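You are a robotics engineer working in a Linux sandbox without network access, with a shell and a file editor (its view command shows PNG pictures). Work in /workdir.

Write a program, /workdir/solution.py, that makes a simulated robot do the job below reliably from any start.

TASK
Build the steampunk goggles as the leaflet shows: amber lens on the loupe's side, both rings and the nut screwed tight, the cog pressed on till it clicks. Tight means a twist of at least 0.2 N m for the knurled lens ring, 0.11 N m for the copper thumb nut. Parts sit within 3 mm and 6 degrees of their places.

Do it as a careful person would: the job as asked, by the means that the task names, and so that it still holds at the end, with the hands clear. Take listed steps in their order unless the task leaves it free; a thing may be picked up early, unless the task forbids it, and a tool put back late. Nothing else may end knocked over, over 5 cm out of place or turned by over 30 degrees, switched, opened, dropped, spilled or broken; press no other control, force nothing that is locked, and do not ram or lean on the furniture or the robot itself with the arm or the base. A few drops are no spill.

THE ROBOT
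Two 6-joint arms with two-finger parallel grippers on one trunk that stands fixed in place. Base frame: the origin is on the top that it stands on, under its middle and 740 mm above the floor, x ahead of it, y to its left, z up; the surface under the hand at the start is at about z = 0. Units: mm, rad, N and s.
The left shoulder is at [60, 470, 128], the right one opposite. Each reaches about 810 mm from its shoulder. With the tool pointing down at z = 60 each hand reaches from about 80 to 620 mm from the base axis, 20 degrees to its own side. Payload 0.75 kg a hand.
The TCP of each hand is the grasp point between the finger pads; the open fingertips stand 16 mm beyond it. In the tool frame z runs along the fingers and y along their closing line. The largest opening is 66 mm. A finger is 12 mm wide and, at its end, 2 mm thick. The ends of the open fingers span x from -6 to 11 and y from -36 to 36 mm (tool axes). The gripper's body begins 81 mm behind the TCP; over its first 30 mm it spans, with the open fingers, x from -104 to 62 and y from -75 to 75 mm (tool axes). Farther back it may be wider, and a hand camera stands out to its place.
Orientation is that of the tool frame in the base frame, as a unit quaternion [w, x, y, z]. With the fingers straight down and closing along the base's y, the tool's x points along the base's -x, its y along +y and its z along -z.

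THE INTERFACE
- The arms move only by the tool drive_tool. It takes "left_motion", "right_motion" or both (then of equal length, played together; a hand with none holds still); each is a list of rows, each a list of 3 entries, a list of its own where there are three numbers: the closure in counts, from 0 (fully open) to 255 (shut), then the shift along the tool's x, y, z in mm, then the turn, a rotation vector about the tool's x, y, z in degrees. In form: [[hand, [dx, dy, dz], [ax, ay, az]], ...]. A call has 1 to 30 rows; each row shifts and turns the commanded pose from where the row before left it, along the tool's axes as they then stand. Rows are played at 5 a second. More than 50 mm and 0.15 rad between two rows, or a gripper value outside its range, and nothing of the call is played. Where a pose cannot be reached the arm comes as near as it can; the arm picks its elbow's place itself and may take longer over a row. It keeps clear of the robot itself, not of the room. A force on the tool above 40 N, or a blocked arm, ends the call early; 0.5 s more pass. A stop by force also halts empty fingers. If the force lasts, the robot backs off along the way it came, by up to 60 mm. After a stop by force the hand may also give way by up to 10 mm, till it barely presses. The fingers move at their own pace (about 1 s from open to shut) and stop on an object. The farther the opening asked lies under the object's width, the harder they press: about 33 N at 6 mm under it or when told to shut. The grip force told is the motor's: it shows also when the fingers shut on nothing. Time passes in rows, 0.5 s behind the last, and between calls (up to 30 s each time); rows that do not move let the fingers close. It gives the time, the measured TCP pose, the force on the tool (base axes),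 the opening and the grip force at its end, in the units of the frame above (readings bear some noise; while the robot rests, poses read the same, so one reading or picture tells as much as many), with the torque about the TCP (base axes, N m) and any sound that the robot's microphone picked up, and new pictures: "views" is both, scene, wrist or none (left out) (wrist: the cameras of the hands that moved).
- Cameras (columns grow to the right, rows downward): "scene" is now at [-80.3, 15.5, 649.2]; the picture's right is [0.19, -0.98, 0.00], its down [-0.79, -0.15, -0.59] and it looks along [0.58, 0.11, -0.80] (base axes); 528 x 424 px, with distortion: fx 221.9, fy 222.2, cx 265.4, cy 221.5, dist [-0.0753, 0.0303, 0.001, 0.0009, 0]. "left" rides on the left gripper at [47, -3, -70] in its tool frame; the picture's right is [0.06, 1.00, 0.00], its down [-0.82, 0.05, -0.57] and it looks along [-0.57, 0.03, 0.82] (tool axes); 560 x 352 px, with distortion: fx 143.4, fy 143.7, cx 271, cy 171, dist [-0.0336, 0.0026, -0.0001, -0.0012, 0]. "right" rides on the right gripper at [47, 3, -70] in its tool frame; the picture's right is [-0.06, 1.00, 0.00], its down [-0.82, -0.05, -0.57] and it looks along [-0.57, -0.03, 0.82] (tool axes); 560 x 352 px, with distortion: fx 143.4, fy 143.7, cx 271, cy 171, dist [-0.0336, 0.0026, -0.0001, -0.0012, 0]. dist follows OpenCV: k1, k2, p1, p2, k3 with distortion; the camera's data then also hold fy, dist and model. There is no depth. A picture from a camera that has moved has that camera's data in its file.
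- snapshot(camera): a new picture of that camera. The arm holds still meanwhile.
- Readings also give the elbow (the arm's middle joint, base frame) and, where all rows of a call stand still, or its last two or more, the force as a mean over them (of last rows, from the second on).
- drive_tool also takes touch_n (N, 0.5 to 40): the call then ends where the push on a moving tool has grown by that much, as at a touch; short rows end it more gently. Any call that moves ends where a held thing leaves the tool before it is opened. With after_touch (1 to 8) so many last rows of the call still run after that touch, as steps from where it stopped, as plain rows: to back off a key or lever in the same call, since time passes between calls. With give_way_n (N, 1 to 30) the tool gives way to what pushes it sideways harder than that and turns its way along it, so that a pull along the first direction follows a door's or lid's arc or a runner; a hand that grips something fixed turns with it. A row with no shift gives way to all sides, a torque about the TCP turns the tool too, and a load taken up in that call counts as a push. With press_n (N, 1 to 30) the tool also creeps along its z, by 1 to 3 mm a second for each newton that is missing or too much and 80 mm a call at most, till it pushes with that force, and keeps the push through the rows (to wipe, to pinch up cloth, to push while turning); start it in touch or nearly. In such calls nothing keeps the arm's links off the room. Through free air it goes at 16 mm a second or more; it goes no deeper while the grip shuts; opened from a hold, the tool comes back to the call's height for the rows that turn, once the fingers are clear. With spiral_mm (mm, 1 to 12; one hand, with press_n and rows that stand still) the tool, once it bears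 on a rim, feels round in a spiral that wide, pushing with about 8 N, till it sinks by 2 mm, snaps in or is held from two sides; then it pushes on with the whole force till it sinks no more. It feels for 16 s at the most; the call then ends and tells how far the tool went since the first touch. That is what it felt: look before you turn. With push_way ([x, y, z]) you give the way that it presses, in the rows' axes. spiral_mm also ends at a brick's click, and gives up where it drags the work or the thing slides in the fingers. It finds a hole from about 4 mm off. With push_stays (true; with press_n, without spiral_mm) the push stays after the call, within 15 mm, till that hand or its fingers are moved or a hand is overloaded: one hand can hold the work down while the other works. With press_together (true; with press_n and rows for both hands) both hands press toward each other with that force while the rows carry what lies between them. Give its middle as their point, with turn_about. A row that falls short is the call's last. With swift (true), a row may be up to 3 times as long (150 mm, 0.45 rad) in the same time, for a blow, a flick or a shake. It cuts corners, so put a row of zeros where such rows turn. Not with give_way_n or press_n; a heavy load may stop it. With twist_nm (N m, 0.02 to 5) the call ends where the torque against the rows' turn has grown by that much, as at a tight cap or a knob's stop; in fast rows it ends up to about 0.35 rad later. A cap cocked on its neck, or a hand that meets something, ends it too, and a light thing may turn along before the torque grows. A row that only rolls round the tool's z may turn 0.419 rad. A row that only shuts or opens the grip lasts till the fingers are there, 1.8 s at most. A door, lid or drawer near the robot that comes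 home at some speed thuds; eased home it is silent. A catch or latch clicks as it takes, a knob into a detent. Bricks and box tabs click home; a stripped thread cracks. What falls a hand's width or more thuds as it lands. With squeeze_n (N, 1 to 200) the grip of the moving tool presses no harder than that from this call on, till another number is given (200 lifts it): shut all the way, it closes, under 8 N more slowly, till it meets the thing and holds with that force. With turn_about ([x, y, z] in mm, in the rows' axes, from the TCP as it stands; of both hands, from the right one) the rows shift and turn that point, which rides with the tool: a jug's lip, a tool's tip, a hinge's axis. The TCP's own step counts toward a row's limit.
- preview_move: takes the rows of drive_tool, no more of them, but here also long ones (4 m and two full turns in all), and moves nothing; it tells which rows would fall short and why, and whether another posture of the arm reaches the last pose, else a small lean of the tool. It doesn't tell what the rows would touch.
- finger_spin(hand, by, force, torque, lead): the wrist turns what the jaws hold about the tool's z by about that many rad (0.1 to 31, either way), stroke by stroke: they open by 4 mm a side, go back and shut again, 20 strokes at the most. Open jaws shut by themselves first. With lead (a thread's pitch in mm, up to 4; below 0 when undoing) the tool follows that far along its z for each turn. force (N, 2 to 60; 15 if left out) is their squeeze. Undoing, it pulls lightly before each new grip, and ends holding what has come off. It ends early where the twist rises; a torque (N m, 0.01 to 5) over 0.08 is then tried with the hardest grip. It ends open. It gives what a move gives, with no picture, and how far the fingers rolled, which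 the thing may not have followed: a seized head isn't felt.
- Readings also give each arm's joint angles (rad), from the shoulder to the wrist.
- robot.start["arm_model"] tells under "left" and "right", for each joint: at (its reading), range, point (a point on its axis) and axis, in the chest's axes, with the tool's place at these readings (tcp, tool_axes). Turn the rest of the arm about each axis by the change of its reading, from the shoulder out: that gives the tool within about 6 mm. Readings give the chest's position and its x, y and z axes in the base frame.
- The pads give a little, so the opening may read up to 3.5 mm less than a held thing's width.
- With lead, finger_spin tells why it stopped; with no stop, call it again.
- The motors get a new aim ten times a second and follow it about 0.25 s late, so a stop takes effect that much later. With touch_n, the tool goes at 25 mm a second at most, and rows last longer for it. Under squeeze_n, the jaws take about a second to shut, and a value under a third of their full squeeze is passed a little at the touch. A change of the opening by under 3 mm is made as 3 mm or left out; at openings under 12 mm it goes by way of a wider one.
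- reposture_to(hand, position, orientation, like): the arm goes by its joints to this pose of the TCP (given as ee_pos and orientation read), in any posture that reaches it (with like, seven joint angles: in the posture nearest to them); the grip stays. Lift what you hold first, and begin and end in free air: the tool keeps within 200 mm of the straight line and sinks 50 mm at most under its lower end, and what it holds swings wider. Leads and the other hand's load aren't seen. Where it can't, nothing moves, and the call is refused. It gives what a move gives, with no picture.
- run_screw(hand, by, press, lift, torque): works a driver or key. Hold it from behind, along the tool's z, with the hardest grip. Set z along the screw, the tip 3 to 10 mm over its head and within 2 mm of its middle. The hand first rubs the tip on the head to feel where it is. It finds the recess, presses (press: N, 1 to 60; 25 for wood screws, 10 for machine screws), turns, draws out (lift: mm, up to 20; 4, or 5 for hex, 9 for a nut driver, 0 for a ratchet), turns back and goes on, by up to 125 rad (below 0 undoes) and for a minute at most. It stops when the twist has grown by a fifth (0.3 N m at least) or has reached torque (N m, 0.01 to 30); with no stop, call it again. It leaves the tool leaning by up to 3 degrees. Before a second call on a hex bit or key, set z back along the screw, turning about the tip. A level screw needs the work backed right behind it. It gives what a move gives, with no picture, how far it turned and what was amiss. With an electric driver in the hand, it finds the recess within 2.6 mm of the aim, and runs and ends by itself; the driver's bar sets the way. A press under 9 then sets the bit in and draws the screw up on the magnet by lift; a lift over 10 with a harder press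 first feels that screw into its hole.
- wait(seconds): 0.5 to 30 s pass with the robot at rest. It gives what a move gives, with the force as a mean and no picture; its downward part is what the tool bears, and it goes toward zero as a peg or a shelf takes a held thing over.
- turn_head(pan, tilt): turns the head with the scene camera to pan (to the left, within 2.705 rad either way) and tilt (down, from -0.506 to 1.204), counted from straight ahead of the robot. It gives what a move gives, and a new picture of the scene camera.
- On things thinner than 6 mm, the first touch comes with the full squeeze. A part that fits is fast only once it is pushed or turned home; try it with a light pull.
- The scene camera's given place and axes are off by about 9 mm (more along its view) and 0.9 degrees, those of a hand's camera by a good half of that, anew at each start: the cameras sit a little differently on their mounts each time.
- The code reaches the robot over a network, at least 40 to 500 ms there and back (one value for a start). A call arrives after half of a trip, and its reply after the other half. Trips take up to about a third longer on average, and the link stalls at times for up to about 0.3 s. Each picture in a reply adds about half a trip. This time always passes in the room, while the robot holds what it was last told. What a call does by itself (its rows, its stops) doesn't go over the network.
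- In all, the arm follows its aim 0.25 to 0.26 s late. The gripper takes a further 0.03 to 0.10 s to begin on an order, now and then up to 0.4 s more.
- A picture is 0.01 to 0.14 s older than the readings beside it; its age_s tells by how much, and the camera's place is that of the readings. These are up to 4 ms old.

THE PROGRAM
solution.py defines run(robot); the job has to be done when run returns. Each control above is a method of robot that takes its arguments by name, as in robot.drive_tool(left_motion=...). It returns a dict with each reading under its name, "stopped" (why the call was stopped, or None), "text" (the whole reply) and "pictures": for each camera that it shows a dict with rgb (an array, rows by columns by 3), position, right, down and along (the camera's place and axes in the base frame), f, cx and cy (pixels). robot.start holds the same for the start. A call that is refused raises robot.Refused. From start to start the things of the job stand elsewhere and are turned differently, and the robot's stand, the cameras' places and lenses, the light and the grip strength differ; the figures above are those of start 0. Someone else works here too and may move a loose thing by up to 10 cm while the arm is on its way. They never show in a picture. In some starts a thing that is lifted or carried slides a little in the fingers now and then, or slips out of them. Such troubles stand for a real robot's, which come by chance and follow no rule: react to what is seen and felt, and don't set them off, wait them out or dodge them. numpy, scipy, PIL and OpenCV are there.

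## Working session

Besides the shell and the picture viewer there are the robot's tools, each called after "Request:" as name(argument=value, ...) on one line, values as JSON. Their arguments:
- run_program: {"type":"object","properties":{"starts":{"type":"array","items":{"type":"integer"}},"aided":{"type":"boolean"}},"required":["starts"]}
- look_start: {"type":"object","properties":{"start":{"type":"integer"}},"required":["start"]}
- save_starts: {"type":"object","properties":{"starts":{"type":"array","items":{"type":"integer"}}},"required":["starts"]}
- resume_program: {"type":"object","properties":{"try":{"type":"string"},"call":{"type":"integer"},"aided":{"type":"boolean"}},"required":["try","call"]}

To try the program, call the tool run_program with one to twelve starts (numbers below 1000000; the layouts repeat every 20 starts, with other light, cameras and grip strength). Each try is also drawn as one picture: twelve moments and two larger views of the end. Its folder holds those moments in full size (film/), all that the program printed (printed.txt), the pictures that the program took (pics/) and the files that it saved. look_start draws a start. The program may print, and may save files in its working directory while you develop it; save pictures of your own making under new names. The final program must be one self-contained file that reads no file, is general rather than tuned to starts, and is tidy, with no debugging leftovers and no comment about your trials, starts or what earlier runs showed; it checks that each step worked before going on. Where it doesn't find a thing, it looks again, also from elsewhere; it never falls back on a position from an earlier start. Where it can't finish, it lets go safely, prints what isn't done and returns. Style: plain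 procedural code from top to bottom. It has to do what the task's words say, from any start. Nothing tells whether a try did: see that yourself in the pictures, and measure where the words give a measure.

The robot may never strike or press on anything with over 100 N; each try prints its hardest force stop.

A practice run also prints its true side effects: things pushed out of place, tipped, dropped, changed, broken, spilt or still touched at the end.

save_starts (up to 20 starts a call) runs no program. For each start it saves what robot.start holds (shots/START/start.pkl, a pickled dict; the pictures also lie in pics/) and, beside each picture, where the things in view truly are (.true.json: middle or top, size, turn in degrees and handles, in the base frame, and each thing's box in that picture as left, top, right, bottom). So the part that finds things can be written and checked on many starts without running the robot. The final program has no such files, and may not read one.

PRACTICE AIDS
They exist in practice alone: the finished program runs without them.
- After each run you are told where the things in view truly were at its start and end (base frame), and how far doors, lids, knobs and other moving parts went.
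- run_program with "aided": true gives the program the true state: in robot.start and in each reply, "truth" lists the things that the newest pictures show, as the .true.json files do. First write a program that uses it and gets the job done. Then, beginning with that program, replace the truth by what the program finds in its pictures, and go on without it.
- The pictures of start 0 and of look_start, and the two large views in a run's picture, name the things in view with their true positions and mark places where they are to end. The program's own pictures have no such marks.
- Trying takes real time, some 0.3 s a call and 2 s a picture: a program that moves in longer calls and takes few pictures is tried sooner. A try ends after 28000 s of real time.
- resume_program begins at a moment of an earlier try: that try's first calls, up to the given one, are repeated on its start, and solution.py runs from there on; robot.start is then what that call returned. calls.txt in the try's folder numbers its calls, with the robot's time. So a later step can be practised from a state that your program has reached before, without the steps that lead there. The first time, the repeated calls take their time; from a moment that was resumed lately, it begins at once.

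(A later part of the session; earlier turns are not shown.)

```bash
cd /workdir; cat src/h_handle.py src/z_run.py
```

```text
# ---------------------------------------------------------------- taking and placing

def travel(hand, T):
    """Goes to T over whatever is in the way."""
    arm, here, other = S.arm[hand], tool(hand), HANDS[hand == "left"]
    if abs(tool(other)[1, 3]) < 400 and not S.arm[other].pressing:
        park(other)
    carried = extent(arm.holding, arm.held) if arm.holding else np.zeros((0, 3))
    points = np.vstack([carried, finger_points(opening(hand))])
    offsets = np.vstack([points @ here[:3, :3].T, points @ T[:3, :3].T])
    height = travel_height(here[:3, 3], T[:3, 3], norm(offsets[:, :2], axis=1).max() + 10) - offsets[:, 2].min() + 2
    start, end = (shift(z=max(height - P[2, 3], 0)) @ P for P in (here, T))
    if here[2, 3] < height - 3:
        move(hand, start)
    for through in route(hand, start, end, carried) or [end]:
        move(hand, through)
    if T[2, 3] < height - 3:
        move(hand, T)


def look(hand):
    """A picture from where the empty hand is, which also keeps the arm's calibration fresh."""
    view = snapshot(hand)
    sight(view)
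    return view


def aside(hand, T):
    """A pose near T from which the camera sees past the fingers, or else T."""
    things = obstacles(S.arm[hand].holding)
    for x, y in ((-38, 0), (-25, 25), (-25, -25), (0, 35), (0, -35), (25, 0)):
        if strain(hand, T @ shift(x, y), opening(hand), things) < np.inf:
            return T @ shift(x, y)
    return T


def check_held(hand):
    part = S.arm[hand].holding
    if opening(hand) < 2 * part.radius - 5:
        raise Trouble(f"the {part.name} has slipped out of the fingers")


def see_held(hand, view):
    """Measures how the part lies in the fingers, and masks it in the picture."""
    check_held(hand)
    arm = S.arm[hand]
    part, camera, pads = arm.holding, inv(mount(hand)), shift(2, 0, FINGERTIP - BITE)
    still, slid = (locate([view], part.shape, lambda x: [camera @ pads @ twist(x) @ inv(pads) @ arm.gripped],
                          np.diag(np.square(doubt)))
                   for doubt in ([1.2, 0.3, 0.15, 0.01, 0.02, 0.03], [3, 0.3, 3, 0.01, 0.2, 0.1]))
    found = slid if slid.quality > still.quality + 0.08 else still
    arm.held = pads @ twist(found.x) @ inv(pads) @ arm.gripped
    if found is slid:
        arm.gripped = arm.held
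    say(' held', part.name, arm.held[:3, 3], found.x * DEG, np.array([still.quality, slid.quality]))  # DEBUG
    pixels = project(view, apply(camera @ arm.held, part.shape.edges[:, :3]))
    cover(view, cv2.convexHull(pixels.clip(-2000, 2000).astype(np.float32))[:, 0], 3)


def see_frame(hand):
    """Measures the frame's pose anew, and that of a part in the hand."""
    view = snapshot(hand)
    if S.arm[hand].holding:
        see_held(hand, view)
    expected = shift(*S.frame.pose[:2, 3], ground(S.frame.pose[:3, 3])) @ turn(z=heading(S.frame.pose))
    best, least = None, 0.22
    for scale in (0.6, 2, 5):
        T, quality = refit(S.frame.shape, expected, [view], spread(1.2 * scale, 0.8, 0.005, 0.014 * scale))
        say(' frame', scale, untwist(inv(expected) @ T) * DEG, round(quality, 2))  # DEBUG
        if quality > least:
            best, least = T, quality + 0.06
        if quality > 0.48:
            break
    if best is None:
        raise Trouble("the frame is not where it was")
    S.frame.pose = best
    return view


def take(way):
    """Looks at a part from close by and picks it up."""
    part, hand, hold, arm = way.part, way.hand, way.hold, S.arm[way.hand]
    S.tag = part.name + ' take'  # DEBUG
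    above = hold @ shift(z=-(part.height - part.hold + BITE + 12))
    grip(hand, wide(part))
    travel(hand, aside(hand, shift(z=10) @ part.pose @ above))
    views = [look(hand)]
    settle(hand, part.pose @ above, 2.0, 2.0, 3)
    views.append(look(hand))
    update_view(views[0])
    doubt = spread(3, 0.8, 0.02, 0.05) if tilt(part.pose) < 0.03 else spread(2.5, 2, 0.07, 0.05)
    T, quality = refit(part.shape, part.pose, views, doubt, 300, 4)
    say(part.name, 'seen', untwist(inv(part.pose) @ T) * DEG, round(quality, 2))  # DEBUG
    if quality < (0.24 if part is S.frame else 0.3):
        raise Trouble(f"the {part.name} is not where it was")
    part.pose = levelled(part, T) if tilt(T) > TOPPLED else T
    settle(hand, part.pose @ above @ shift(z=8), 1.0)
    settle(hand, part.pose @ hold, 1.0, 0.8, 6)
    if norm(miss(hand, part.pose @ hold)[0]) > 3.5:
        raise Trouble(f"the fingers do not get round the {part.name}")
    gripped = inv(tool(hand)) @ part.pose
    arm.held = arm.gripped = shift(y=-apply(gripped @ hold, [2, 0, FINGERTIP - BITE])[1]) @ gripped
    grip(hand, 0)
    say(' gripped', miss(hand, part.pose @ hold)[0], state(hand))  # DEBUG
    if not -3 < opening(hand) + 1.3 - 2 * part.radius < (6 if part is S.frame else 3):
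        raise Trouble(f"the fingers missed the {part.name}")
    arm.holding = part
    move(hand, shift(z=16) @ tool(hand))
    see_held(hand, snapshot(hand))


def holding_at(hand, target):
    """Tool pose that brings the held part to a target."""
    return target @ inv(S.arm[hand].held)


def loosen(hand, width):
    """Takes the load off the hand and opens its fingers."""
    steer(hand, tool(hand), free=False)
    S.arm[hand].holding = None
    grip(hand, min(width, OPEN))


def let_go(hand, width):
    loosen(hand, width)
    T = tool(hand)
    settle(hand, T @ shift(z=-10), 2.0, 3.0, 2)
    move(hand, shift(z=14) @ T @ shift(z=-14))


def set_down(hand, target):
    """Puts the held part down on the board or the table."""
    part = S.arm[hand].holding
    S.tag = part.name + ' down'  # DEBUG
    travel(hand, shift(z=14) @ holding_at(hand, target))
    see_held(hand, snapshot(hand))
    settle(hand, shift(z=5) @ holding_at(hand, target), 1.5, 2.0, 5)
    left = lower(hand, shift(z=-3) @ holding_at(hand, target), 2)  # DEBUGVAR
    say(' set down', round(left - 3, 1), state(hand))  # DEBUG
    check_held(hand)
    part.pose = levelled(part, tool(hand) @ S.arm[hand].held)
    let_go(hand, wide(part))
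    if part is S.frame:
        see_frame(hand)


def put_on(hand, seat):
    """Lowers the held part onto its seat on the frame, feeling round it where it stays on the rim."""
    part = S.arm[hand].holding
    S.tag = part.name + ' put'  # DEBUG

    def at(height, offset=(0, 0)):
        return shift(*offset, height) @ holding_at(hand, S.frame.pose @ seat)
    clear = max(part.entry + 14, POST_TOP + 12 - seat[2, 3])
    travel(hand, aside(hand, at(clear)))
    see_frame(hand)
    move(hand, at(clear))
    settle(hand, at(part.entry + 7), 1.5)
    for offset in ((0, 0), (0, 0), (1.3, 0), (-1.3, 0), (0, 1.3), (0, -1.3)):
        see_frame(hand)
        settle(hand, at(part.entry + 2, offset), 0.6, 1.0, 12)
        say(' hover', miss(hand, at(part.entry + 2, offset))[0])  # DEBUG
        left = lower(hand, at(part.rest - 1.5, offset), 4) - 1.5
        say(' lowered', round(left, 1), miss(hand, at(part.rest, offset))[0], state(hand))  # DEBUG
        check_held(hand)
        if left < min(part.entry - part.rest - 1, 2.5):
            return
        settle(hand, at(part.entry + 5), 1.5, 1.5, 4)
    raise Trouble(f"the {part.name} does not go onto its seat")


def press(hand):
    """Pushes the cog onto its peg, harder and harder, till it clicks."""
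    T, out = tool(hand), []  # DEBUGVAR
    for push in range(7, 30, 3):
        clicked = "snap" in S.heard or "click" in S.heard
        if steer(hand, shift(z=tool(hand)[2, 3] - T[2, 3]) @ T, push, free=False) or clicked:
            break
        out.append(f"{push}:{S.reply[hand + '_ft_force'][2]}/{tool(hand)[2, 3] - T[2, 3]:.1f}" + ''.join(extra(S.reply)))  # DEBUG
    say(' press', *out)  # DEBUG
    if "snap" not in S.heard and "click" not in S.heard:
        raise Trouble("the cog does not click onto its peg")


def check_seated(hand, part):
    """Makes sure in a picture that a part has stayed where it was put on the frame."""
    view, expected = see_frame(hand), part.fitted
    T, quality = refit(part.shape, S.frame.pose @ expected, [view], spread(1.5, 1, 0.04, 0.04))
    off = untwist(inv(S.frame.pose @ expected) @ T)
    say(' seated', part.name, off * DEG, round(quality, 2))  # DEBUG
    if quality < 0.15 or norm(off[:2]) > 4:
        mark_fitted(part, None)
        raise Trouble(f"the {part.name} has not stayed on its seat")


def carry(way):
    """Takes a part and brings it to its seat, or to a place on the way there."""
    part, hand = way.part, way.hand
    say('PLAN', part.name, hand, round(way.cost, 1), 'seat' if way.seat is not None else way.target[:3, 3], round(lean(way.target @ way.hold), 2))  # DEBUG
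    take(way)
    if way.seat is None:
        set_down(hand, way.target)
        return
    S.heard = ""
    put_on(hand, way.seat)
    if part.kind == "cog":
        press(hand)
    mark_fitted(part, shift(z=0 if part.kind == "cog" else part.rest) @ way.seat)
    part.twists, part.turned = [], 0.0
    let_go(hand, 2 * part.radius + 8)
    check_seated(hand, part)


# ---------------------------------------------------------------- screwing

# Turn that runs freely for sure; step then, step after it, step once the twist rises (rad); growth of the twist that
# is tight at once, and that is tight when it lasts (N m).
THREADS = {"ring": (6.0, 0.8, 0.25, 0.08, 0.4, 0.3), "nut": (30.0, 1.3, 0.5, 0.1, 0.3, 0.14)}


def hold_frame(hand):
    S.tag = 'hold'  # DEBUG
    grip(hand, 0)
    travel(hand, on_strap(S.frame.pose, hand, 30))
    settle(hand, on_strap(S.frame.pose, hand, 8), 1.5)
    S.arm[hand].pressing = True
    left = lower(hand, on_strap(S.frame.pose, hand, -5), 10)
    say('hold', round(left, 1), state(hand))  # DEBUG
    if left > 14:
        raise Trouble("something is in the way of holding the frame down")


def release_frame(hand):
    S.arm[hand].pressing = False
    steer(hand, tool(hand), free=False)
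    move(hand, shift(z=40) @ tool(hand))
    park(hand)


def round_part(part, height, spin):
    """Tool pose round a part on the frame, at a height over the hold."""
    return S.frame.pose @ shift(*part.fitted[:3, 3]) @ grasp([0, 0, part.hold + height], spin, pad=0)


def stroke(hand, part, spin, last):
    """Grips a ring or the nut and turns it clockwise till the last spin or till it is tight. Gives the spin reached."""
    free_run, long, short, careful, tight, lasting = THREADS[part.kind]
    settle(hand, round_part(part, 0, spin), 0.8, 0.8, 6)
    grip(hand, 0)
    say(' regrip', miss(hand, round_part(part, 0, spin))[0], state(hand))  # DEBUG
    if abs(opening(hand) + 1.3 - 2 * part.radius) > 3:
        raise Trouble(f"the fingers missed the {part.name}")
    grown, out = np.zeros(4), []  # DEBUGVAR
    while spin > last + 0.05 and not part.fast:
        step = min(careful if grown[-1] > 0.07 else long if part.turned + long <= free_run + 0.5 else short, spin - last)
        spin, part.turned = spin - step, part.turned + step
        T = round_part(part, 0, spin)
        early = steer(hand, shift(z=tool(hand)[2, 3] - T[2, 3]) @ T, 3, free=False)
        if early:
            raise Trouble(f"the {hand} hand was held up on the {part.name}: {early}")
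        part.twists.append(roll_torque(hand))
        if len(part.twists) > 4:
            grown = np.array(part.twists[-4:]) - np.percentile(part.twists, 40)
        part.fast = grown[-1] > tight or (grown.min() > 0.09 and grown.mean() > lasting)
        out.append(f"{part.turned:.1f}:{part.twists[-1]:.2f}" + ''.join(extra(S.reply)))  # DEBUG
    say(' stroke', ' '.join(out), miss(hand, round_part(part, 0, spin))[0])  # DEBUG
    sunk = part.rest if part.fast else min(part.turned * part.pitch / (2 * np.pi), part.rest)
    mark_fitted(part, shift(z=part.rest - sunk) @ part.seat)
    return spin


def screw(hand, part):
    """Turns a ring or the nut, stroke by stroke, till it is tight."""
    S.tag = part.name + ' screw'  # DEBUG
    middle, things = -SIDE[hand] * joints_for(hand, round_part(part, 0, 0))[5], obstacles()
    first = min(middle + np.arange(2.75, 1.5, -0.2),
                key=lambda spin: strain(hand, round_part(part, 0, spin), wide(part), things) - spin)
    grip(hand, wide(part))
    travel(hand, round_part(part, part.height + 6, first))
    for count in range(12):
        see_frame(hand)
        if part.kind == "ring" or count == 0:
            settle(hand, round_part(part, part.height, first), 1.0, 2.0)
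        stroke(hand, part, first, middle - 2.75)
        if part.kind == "ring" or part.fast:
            let_go(hand, 2 * part.radius + 5)
        else:
            loosen(hand, wide(part))
        if part.fast:
            return
        grip(hand, wide(part))
        drive(hand, [np.r_[S.arm[hand].aim[:5], joints_for(hand, round_part(part, 0, first))[5]]])
    raise Trouble(f"the {part.name} does not get tight")


def at_glass(height, swing, spin):
    """Tool pose round the loupe's glass, with the loupe swung by an angle from its place."""
    return S.frame.pose @ S.parts["loupe"].seat @ turn(z=swing) @ grasp([LOUPE_LENGTH, 0, 6 + height], spin, pad=2.5)


def see_loupe(hand, spin):
    """How far the loupe is swung from its place."""
    loupe = S.parts["loupe"]
    grip(hand, 50)
    travel(hand, at_glass(22, 0, spin))
    view = see_frame(hand)
    T, quality = refit(loupe.shape, S.frame.pose @ loupe.seat, [view], spread(0.5, 0.8, 0.01, 0.15), 400)
    swing = np.arctan2(*apply(inv(S.frame.pose @ loupe.seat) @ T, [LOUPE_LENGTH, 0, 0])[1::-1])
    say(' loupe', round(np.degrees(swing), 1), untwist(inv(S.frame.pose @ loupe.seat) @ T) * DEG, round(quality, 2))  # DEBUG
    if quality < 0.25:
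        raise Trouble("the loupe is not seen over the amber lens")
    mark_fitted(loupe, loupe.seat @ turn(z=swing))
    return swing


def centre_loupe(hand):
    """Swings the loupe's glass over the amber lens if it is not there. Tells whether it had to be moved."""
    S.tag = 'loupe centre'  # DEBUG
    spin = min((0, np.pi), key=lambda way: strain(hand, at_glass(0, 0, way), 46, obstacles()))
    for count in range(4):
        swing = see_loupe(hand, spin)
        if abs(swing) < 0.04:
            return count > 0
        grip(hand, 44)
        settle(hand, at_glass(10, swing, spin), 1.0, 2.0)
        settle(hand, at_glass(0, swing, spin), 0.8, 0.8, 6)
        grip(hand, 0)
        aim = 0.0
        for _ in range(8):
            steer(hand, at_glass(0, aim, spin), free=False)
            left = np.arctan2(*apply(inv(S.frame.pose @ S.parts["loupe"].seat) @ tool(hand), [2.5, 0, FINGERTIP])[1::-1])
            say('  swing', round(np.degrees(aim), 1), round(np.degrees(left), 1), state(hand))  # DEBUG
            if abs(left) < 0.012:
                break
            aim -= np.clip(0.7 * left, -0.03, 0.03)
        let_go(hand, 44)
    raise Trouble("the loupe does not stay over the amber lens")


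def fasten(part):
    """Screws a ring or the nut tight while the other hand holds the frame down."""
    hand, helper = HANDS if part.seat[1, 3] > 0 else HANDS[::-1]
    hold_frame(helper)
    screw(hand, part)
    for _ in range(3):
        if part.kind == "nut" and centre_loupe(hand):
            part.fast = False
            screw(hand, part)
        else:
            break
    release_frame(helper)
    check_seated(hand, part)


# ---------------------------------------------------------------- the job

JOB = (("fit", "amber lens"), ("fit", "green lens"), ("fit", "first ring"), ("fit", "second ring"), ("screw", "second ring"),
       ("screw", "first ring"), ("fit", "spacer"), ("fit", "loupe"), ("fit", "nut"), ("screw", "nut"), ("fit", "cog"))


def undone():
    return [(action, S.parts[name]) for action, name in JOB
            if S.parts[name].fitted is None or (action == "screw" and not S.parts[name].fast)]


def search():
    """Looks over the whole table with all cameras, each time from somewhat other places."""
    S.tag = ''  # DEBUG
    views = [scene_view()]
    for hand in HANDS:
        grip(hand, OPEN)
        views += survey(hand, SURVEY_SHIFTS[S.surveys % len(SURVEY_SHIFTS)])
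        park(hand)
    S.surveys += 1
    find_parts(views)
    say('FOUND', {p.name[:3]: p.pose if p.pose is None else (*p.pose[:3, 3].round().astype(int).tolist(), int(np.degrees(tilt(p.pose)))) for p in S.parts.values() if p.fitted is None})  # DEBUG


def clear_hands():
    """Puts back what a hand still holds and takes both hands out of the way."""
    for hand in HANDS:
        arm = S.arm[hand]
        if arm.holding and opening(hand) > 2 * arm.holding.radius - 5:
            set_down(hand, arm.holding.pose)
        elif arm.pressing:
            release_frame(hand)
        elif tool(hand)[2, 3] < 110:
            let_go(hand, opening(hand) + 8)
        arm.holding = None
    for hand in HANDS:
        park(hand)


def work():
    """Does the next thing toward the first step that is not done."""
    action, part = undone()[0]
    for needed in (S.frame, part):
        if needed.pose is None:
            raise Trouble(f"the {needed.name} is not found")
    way = next_way(part)
    if way:
        carry(way)
    else:
        fasten(part)


def run(robot):
    S.parts = new_parts()
    S.frame = S.parts["frame"]
    begin(robot)
    troubles, sure = 0, False
    for _ in range(50):
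        if not undone() or troubles > 10:
            break
        try:
            if not sure:
                clear_hands()
                search()
                sure = True
            work()
        except (Trouble, robot.Refused) as trouble:
            print(f"Looking again: {trouble}.")
            say('TROUBLE', trouble)  # DEBUG
            troubles, sure = troubles + 1, False
    clear_hands()
    print("Not done: " + ", ".join(f"{action} the {part.name}" for action, part in undone()) if undone()
          else "The goggles are built.")
```

```bash
cd /workdir; cat src/c_edges.py src/d_calib.py
```

```text
# ---------------------------------------------------------------- pictures and edges
# An edge sample is a row of nine numbers: a point, its tangent (the inside lies to the left), and the weights of
# red, green and blue by which the outside is brighter (zeros: any step in colour counts).

def project(view, points):
    """Pixels of points given in the camera's frame."""
    depth = np.maximum(points[..., 2], 1e-3)
    x, y = points[..., 0] / depth, points[..., 1] / depth
    k1, k2, p1, p2, k3 = view.distortion
    r = np.minimum(x * x + y * y, 9.0)
    radial = 1 + r * (k1 + r * (k2 + r * k3))
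    return np.stack([view.fx * (x * radial + 2 * p1 * x * y + p2 * (r + 2 * x * x)) + view.cx,
                     view.fy * (y * radial + p1 * (r + 2 * y * y) + 2 * p2 * x * y) + view.cy], axis=-1)


def sample(image, pixels, method=cv2.INTER_LINEAR):
    grid = np.clip(pixels, -50, 2000).astype(np.float32)
    found = cv2.remap(image, grid.reshape(len(grid), -1, 2), None, method)
    return found.reshape(pixels.shape[:-1] + image.shape[2:])


def slopes(rgb, blur):
    smooth = cv2.GaussianBlur(rgb, (0, 0), blur)
    return cv2.Scharr(smooth, -1, 1, 0) / 32, cv2.Scharr(smooth, -1, 0, 1) / 32


def make_view(picture, hand=None):
    u, _, vt = np.linalg.svd(np.column_stack([picture["right"], picture["down"], picture["along"]]))
    rgb = picture["rgb"].astype(np.float32)
    view = SimpleNamespace(rgb=rgb, fine=slopes(rgb, 0.6), coarse=slopes(rgb, 2.5), hand=hand,
                           fx=picture["f"], fy=picture.get("fy", picture["f"]), cx=picture["cx"], cy=picture["cy"],
                           distortion=picture.get("dist", np.zeros(5)), pose=pose(u @ vt, picture["position"]),
                           clear=np.pad(np.ones(np.array(rgb.shape[:2]) - 6, np.uint8), 3))
    if hand:
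        view.q = backward(hand, view.pose @ inv(nominal_mount(hand)))
        view.opening = opening(hand)
        update_view(view)
    return view


def update_view(view):
    """Gives a hand's picture its calibrated pose and masks the fingers."""
    view.tool = true_pose(view.hand, view.q)
    view.pose = view.tool @ mount(view.hand)
    view.open = np.pad(np.ones(np.array(view.rgb.shape[:2]) - 6, np.uint8), 3)
    view.clear = view.open.copy()
    for side in (1, -1):
        rim = (FINGER_RIM + [0, view.opening / 2, 0]) * [1, side, 1]
        pixels = project(view, apply(inv(mount(view.hand)), rim))
        edge = view.cx + 400 * side
        cover(view, np.vstack([[[edge, pixels[0, 1] - 10]], pixels, [[pixels[-1, 0], 400], [edge, 400]]]))
    view.clear[325:] = 0


def cover(view, polygon, margin=2):
    corners = [np.round(polygon).astype(np.int32)]
    cv2.fillPoly(view.clear, corners, 0)
    cv2.polylines(view.clear, corners, True, 0, 2 * margin + 1)


def snapshot(hand):
    reply = S.robot.snapshot(camera=hand)
    return make_view(reply["pictures"][hand], hand)


def straight(a, b, spacing=2.0, brighter=(0, 0, 0)):
    a, b = np.array(a, float), np.array(b, float)
    count = max(2, int(norm(b - a) / spacing))
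    points = a + ((np.arange(count) + 0.5) / count)[:, None] * (b - a)
    return np.column_stack([points, np.tile(np.r_[unit(b - a), brighter], (count, 1))])


def circle(radius, z, x=0.0, y=0.0, brighter=(0, 0, 0)):
    count = int(12 + 1.8 * radius)
    a = np.arange(count) * 2 * np.pi / count
    return np.column_stack([x + radius * np.cos(a), y + radius * np.sin(a), np.full(count, z),
                            -np.sin(a), np.cos(a), np.zeros(count), np.tile(brighter, (count, 1))])


def rectangle(half_x, half_y, z, spacing, brighter=(0, 0, 0)):
    corners = [(half_x, half_y, z), (-half_x, half_y, z), (-half_x, -half_y, z), (half_x, -half_y, z)]
    return np.vstack([straight(corners[k], corners[(k + 1) % 4], spacing, brighter) for k in range(4)])


def outline(shape, eye):
    """The edge samples of a shape that an eye in its frame can see. A tube with a bore below zero ends in a dome."""
    edges = [shape.edges]
    for x, y, radius, inner, low, high in shape.tubes:
        toward = eye[:2] - [x, y]
        if inner < 0:
            ray = unit(eye - [x, y, high])
            level = unit(np.cross(UP, ray))
            axes, arc = np.array([level, np.cross(ray, level), ray]), circle(radius, 0)
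            arc = np.column_stack([arc[:, :3] @ axes + [x, y, high], arc[:, 3:6] @ axes, arc[:, 6:]])
            edges.append(arc[arc[:, 2] > high - 1])
        if high - low > 4.5 and norm(toward) > radius:
            for side in (1, -1):
                a = np.arctan2(toward[1], toward[0]) + side * np.arccos(radius / norm(toward))
                foot = [x + radius * np.cos(a), y + radius * np.sin(a)]
                edges.append(straight(foot + [low], foot + [high], 1.5)[::side] * [1, 1, 1, side, side, side, 1, 1, 1])
    edges = np.vstack(edges)
    return edges[~hidden(shape.tubes, edges[:, :3], eye)]


def hidden(tubes, points, eye):
    """Which points lie behind one of the upright tubes (x, y, outer radius, inner radius, low, high)."""
    behind = np.zeros(len(points), bool)
    ray = eye - points
    rise = np.where(abs(ray[:, 2]) < 1e-6, 1e-6, ray[:, 2])
    for x, y, outer, inner, low, high in tubes:
        ends = np.sort([(low + 0.2 - points[:, 2]) / rise, (high - 0.2 - points[:, 2]) / rise], axis=0).clip(0, 1)
        start = points[:, :2] - [x, y]
        closest = np.clip(-(start * ray[:, :2]).sum(1) / (ray[:, :2] ** 2).sum(1), ends[0], ends[1])
        near, first, last = (norm(start + t[:, None] * ray[:, :2], axis=1) for t in (closest, ends[0], ends[1]))
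        behind |= (ends[1] > ends[0]) & (near < outer - 0.25) & (np.maximum(first, last) > inner + 0.25)
    return behind


def in_picture(view, T, edges):
    """Pixels, outward normals and visibility of edge samples under one or many poses in the camera's frame."""
    turned = np.swapaxes(T[..., :3, :3], -1, -2)
    points = edges[:, :3] @ turned + T[..., None, :3, 3]
    pixels = project(view, points)
    tangent = project(view, points + 0.05 * edges[:, 3:6] @ turned) - pixels
    tangent /= norm(tangent, axis=-1, keepdims=True) + 1e-12
    seen = (sample(view.clear, pixels, cv2.INTER_NEAREST) > 0) & (norm(points[..., :2], axis=-1) < 2.8 * points[..., 2])
    return pixels, tangent[..., ::-1] * [-1, 1], seen


def contrast(gradient, pixels, normals, brighter):
    """Steepness of the step in colour across the edges."""
    step = sample(gradient[0], pixels) * normals[..., :1] + sample(gradient[1], pixels) * normals[..., 1:]
    return np.where(brighter.any(axis=-1), (step * brighter).sum(-1).clip(0), norm(step, axis=-1))


def evidence(view, poses, edges, coarse, strong):
    """How well the picture bears out the edges under each of many poses in the camera's frame."""
    pixels, normals, seen = in_picture(view, poses, edges)
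    steep = contrast(view.coarse if coarse else view.fine, pixels, normals, edges[:, 6:])
    return (seen * steep / (steep + strong * (0.35 if coarse else 1))).sum(-1) / (seen.sum(-1) + 0.15 * len(edges))


def match(view, T, edges, reach, strong):
    """Looks for the picture's edge along each sample's normal. Gives samples, pixels found, normals, weights."""
    pixels, normals, seen = in_picture(view, T, edges)
    edges, pixels, normals = edges[seen], pixels[seen], normals[seen]
    if not len(edges):
        return edges, pixels, normals, np.zeros(0)
    offsets = np.arange(-reach - 1, reach + 1.1, 0.5)
    track = pixels[:, None] + offsets[:, None] * normals[:, None]
    steep = contrast(view.fine, track, normals[:, None], edges[:, None, 6:])
    steep = gaussian_filter1d(steep, 2.5 if reach > 5 else 0.8, axis=1)
    peak = np.pad((steep[:, 1:-1] > steep[:, :-2]) & (steep[:, 1:-1] >= steep[:, 2:]), ((0, 0), (1, 1)))
    merit = peak * sample(view.clear, track, cv2.INTER_NEAREST) * steep * np.exp(-(offsets / reach) ** 2)
    best, rows = merit.argmax(axis=1).clip(1, len(offsets) - 2), np.arange(len(edges))
    a, b, c = steep[rows, best - 1], steep[rows, best], steep[rows, best + 1]
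    offset = offsets[best] + 0.5 * np.clip(0.5 * (a - c) / np.minimum(a - 2 * b + c, -1e-6), -1, 1)
    return edges, pixels + offset[:, None] * normals, normals, (merit.max(axis=1) > 0) * b * b / (b * b + strong ** 2)


def fit(views, shape, relative, covariance, start, reaches):
    """Refines x so that the shape, at the poses relative(x) in the views' camera frames, lies on their edges."""
    x, prior = np.array(start, float), inv(covariance)
    for reach in reaches:
        matches = [match(view, T, outline(shape, inv(T)[:3, 3]), reach, shape.strong)
                   for view, T in zip(views, relative(x))]
        weight = np.concatenate([m[3] for m in matches])

        def distances(v):
            return np.concatenate([((project(view, apply(T, m[0][:, :3])) - m[1]) * m[2]).sum(1)
                                   for view, T, m in zip(views, relative(v), matches)])
        scale = max(0.15 * reach, 0.4)
        off, J = derivative(distances, x)
        for _ in range(4):
            w = weight / (1 + (off / scale) ** 2) / (2 * scale) ** 2
            information = J.T @ (w[:, None] * J)
            step = -np.linalg.solve(information + prior, J.T @ (w * off) + prior @ x)
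            x, off = x + step, off + J @ step
    support = (weight / (1 + (off / 0.7) ** 4)).sum()
    return SimpleNamespace(x=x, information=information, support=support, quality=support / max(len(weight), 20),
                           surprise=x @ prior @ x)


def locate(views, shape, relative, covariance, guesses=200, refined=3):
    """Like fit, but from the best of many guesses that are drawn with the covariance."""
    draws = S.random.multivariate_normal(np.zeros(len(covariance)), covariance, guesses)
    draws[0] = 0
    poses = np.array([relative(x) for x in draws])
    score, scatter = 0, 0
    for k, view in enumerate(views):
        edges = outline(shape, inv(poses[0, k])[:3, 3])
        pixels, _, seen = in_picture(view, poses[:20, k], edges)
        scatter = max(scatter, np.median(norm(pixels[1:] - pixels[0], axis=-1)[:, seen[0]]) if seen[0].any() else 0)
        score = score + evidence(view, poses[:, k], edges, scatter > shape.blurred_from, shape.strong)
    reaches = [r for r in (16, 10, 6, 4) if r < min(scatter, shape.widest_reach)] + [3, 2, 1.5, 1.5]
    starts = draws[np.argsort(-score)[:refined]]
    return max((fit(views, shape, relative, covariance, x, reaches) for x in starts),
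               key=lambda found: found.quality - 0.002 * found.surprise)


def make_shape(edges, tubes=(), strong=15.0, blurred_from=6.0, widest_reach=5.0):
    return SimpleNamespace(edges=np.vstack(edges), tubes=list(tubes), strong=strong, blurred_from=blurred_from,
                           widest_reach=widest_reach)


# ---------------------------------------------------------------- calibration against the board

BOARD_HALF, BOARD_TOP = np.array([100.0, 310.0]), 9.0
MAT_HALF, MAT_TOP = np.array([55.0, 130.0]), 10.0
BOARD = make_shape([rectangle(*BOARD_HALF, BOARD_TOP, 6, (-0.4, -1.6, -1.2)),
                    rectangle(*MAT_HALF, MAT_TOP, 3, (0.5, 0.4, 0.1))], strong=8, blurred_from=3, widest_reach=20)
# A finger's outline as its camera sees it, with y from the finger's inner face: from the back, over the tip, inward.
FINGER_RIM = np.array([[22, 26, -45], [15.3, 12.8, -15], [9, 0.1, 15], [-2.3, 0.2, 13], [-22.8, 5.9, -42], [-40, 8, -70]])
# Where a hand looks from: ahead of the board's middle, outward, up; yaw toward the middle, pitch, roll outward (degrees).
STATIONS = np.array([(40, 110, 150, 0, 0, 0), (70, 130, 150, 0, 25, 0), (70, 300, 150, 25, 25, 0), (80, 390, 140, 0, 8, 0),
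                     (0, 300, 150, 0, -10, 0), (20, 270, 150, 80, 0, -10), (30, 130, 140, 80, 10, 12),
                     (20, 60, 135, 0, -14, -10), (40, 70, 130, -60, 0, -12), (40, 20, 120, 20, 8, -8)])
SURVEY_SHIFTS = ((0, 0, 0), (-15, 35, 0), (10, -25, 15), (-30, 60, -5))


def finger_shape(width):
    edges = []
    for side in (1, -1):
        back, tip, pad, root = (FINGER_RIM[1:5] + [0, width / 2, 0]) * [1, side, 1]
        for a, b in ((back, tip), (pad, root)):
            edges.append(straight(*(a, b)[::side], 1.5, (0.4, 0.4, 0.2)))
    return make_shape(edges, strong=12, blurred_from=3, widest_reach=20)


def find_board(view, known):
    """Pose of the board, if not yet known, from the scene camera, whose picture is given a pose that agrees with it."""
    guesses = np.array([shift(x, y) @ turn(z=yaw) for x in range(110, 400, 10) for y in range(-180, 181, 10)
                        for yaw in np.radians(np.arange(-16, 17, 4))])
    score = np.concatenate([evidence(view, inv(view.pose) @ batch, BOARD.edges[::3], True, BOARD.strong)
                            for batch in np.array_split(guesses, 10)])
    spread = np.diag(np.array([15, 15, 20, 0.03, 0.03, 0.05]) ** 2)
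    best = None
    for guess in guesses[np.argsort(-score)[:4]]:
        found = fit([view], BOARD, lambda x: [inv(view.pose) @ guess @ twist(x)], spread, np.zeros(6), (8, 6, 4, 3, 2, 2))
        if best is None or found.quality > best[0]:
            best = found.quality, guess @ twist(found.x)
    if best[0] < 0.35:
        return None
    eye, seen = view.pose[:3, 3], best[1]
    board = shift(*(eye + (seen[:3, 3] - eye) * eye[2] / (eye[2] - seen[2, 3]))) @ turn(z=heading(seen))
    board = board if known is None else known
    view.pose = board @ inv(seen) @ view.pose
    return board


def predicted(hand, sighting, calibration):
    """The camera's pose under a calibration: in the base frame for a sighting of the board, else in the tool's."""
    if sighting.q is None:
        return mount(hand, calibration)
    return true_pose(hand, sighting.q, calibration) @ mount(hand, calibration)


def recalibrate(hand):
    arm = S.arm[hand]

    def misfit(z):
        return np.concatenate([s.scale @ untwist(inv(s.pose) @ predicted(hand, s, z * CALIBRATION_SPREAD))
                               for s in arm.sightings])
    z = arm.calibration / CALIBRATION_SPREAD
    off, J = derivative(misfit, z, 1e-4)
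    for tolerance in (30, 10, 3, 3):
        w = np.repeat(1 / (1 + (off.reshape(-1, 6) ** 2).mean(1) / tolerance ** 2), 6)
        information = J.T @ (w[:, None] * J) + np.eye(len(z))
        z = z - np.linalg.solve(information, J.T @ (w * off) + z)
        off = misfit(z)
    arm.calibration = z * CALIBRATION_SPREAD
    arm.doubt = inv(information) * np.outer(CALIBRATION_SPREAD, CALIBRATION_SPREAD)
    arm.agreeing = sum(s.q is not None and e < 2.5 for s, e in zip(arm.sightings, np.sqrt((off.reshape(-1, 6) ** 2).mean(1))))


def sight(view, fingers=False):
    """Measures where a hand's camera is, on the board or on the fingers, and improves the arm's calibration."""
    hand, arm = view.hand, S.arm[view.hand]
    sighting = SimpleNamespace(q=None if fingers else view.q)
    expected = predicted(hand, sighting, arm.calibration)
    _, J = derivative(lambda c: untwist(inv(expected) @ predicted(hand, sighting, c)), arm.calibration)
    floor = np.diag(np.array([0.3, 0.3, 0.3, 0.0015, 0.0015, 0.0015]) ** 2)
    if fingers:
        view.clear = view.open
    shape, place = (finger_shape(view.opening), np.eye(4)) if fingers else (BOARD, S.board)
    found = locate([view], shape, lambda x: [inv(expected @ twist(x)) @ place], 2 * J @ arm.doubt @ J.T + 9 * floor)
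    good = found.quality > 0.5 and found.support > 50
    if good:
        sighting.pose = expected @ twist(found.x)
        noise = inv(found.information + 1e-6 * np.eye(6)) + floor
        sighting.scale = np.linalg.cholesky(inv(noise)).T
        arm.sightings.append(sighting)
        recalibrate(hand)
    update_view(view)
    return good


def new_arm(hand):
    return SimpleNamespace(aim=joints(hand), closure=0, calibration=np.zeros(18), doubt=np.diag(CALIBRATION_SPREAD ** 2),
                           sightings=[], agreeing=0, holding=None, gripped=None, held=None, pressing=False, adrift=True,
                           lead=np.array([[-.005, -.030, -.015, 0, 0, -.005], [.006, -.005, -.003, 0, 0, .005]]))


def park(hand):
    """Takes a hand up and to its own side, out of the way of the other and of the scene camera."""
    here = tool(hand)
    if here[2, 3] < 110:
        move(hand, shift(z=120 - here[2, 3]) @ here)
    move(hand, hand_down([270, 450 * SIDE[hand], 220]))
    if S.arm[hand].adrift:
        anchor(hand)


def scene_view():
    """A picture of the scene camera; the first one also finds the board, on which all else is measured."""
    for pan in (0.0, 0.2, -0.2):
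        view = make_view(call("turn_head", pan=pan, tilt=1.1)["pictures"]["scene"])
        board = find_board(view, S.board)
        if board is not None:
            S.board = board
            return view
    raise Trouble("the board is not found")


def survey(hand, offset):
    """Pictures of the hand's half of the table from varied postures; they also calibrate the arm."""
    side, views = SIDE[hand], []
    for ahead, outward, height, yaw, pitch, roll in STATIONS + np.r_[offset, 0, 0, 0]:
        position = [max(S.board[0, 3], 190) + ahead, side * outward, height]
        leaning = turn(y=-np.radians(pitch)) @ turn(x=side * np.radians(roll))
        T = shift(*position) @ leaning @ hand_down([0, 0, 0], -side * np.radians(yaw))
        if not reachable(hand, T):
            continue
        move(hand, T)
        views.append(snapshot(hand))
        if len(views) <= 4 and not S.surveys:
            sight(views[-1], fingers=True)
        sight(views[-1])
    for view in views:
        if not any(s.q is view.q for s in S.arm[hand].sightings):
            sight(view)
    for view in views:
        update_view(view)
    return views


def begin(robot):
    S.robot, S.reply, S.random = robot, robot.start, np.random.default_rng(0)
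    S.board, S.wood, S.heard, S.surveys = None, {}, "", 0
    S.arm = {hand: new_arm(hand) for hand in HANDS}
```

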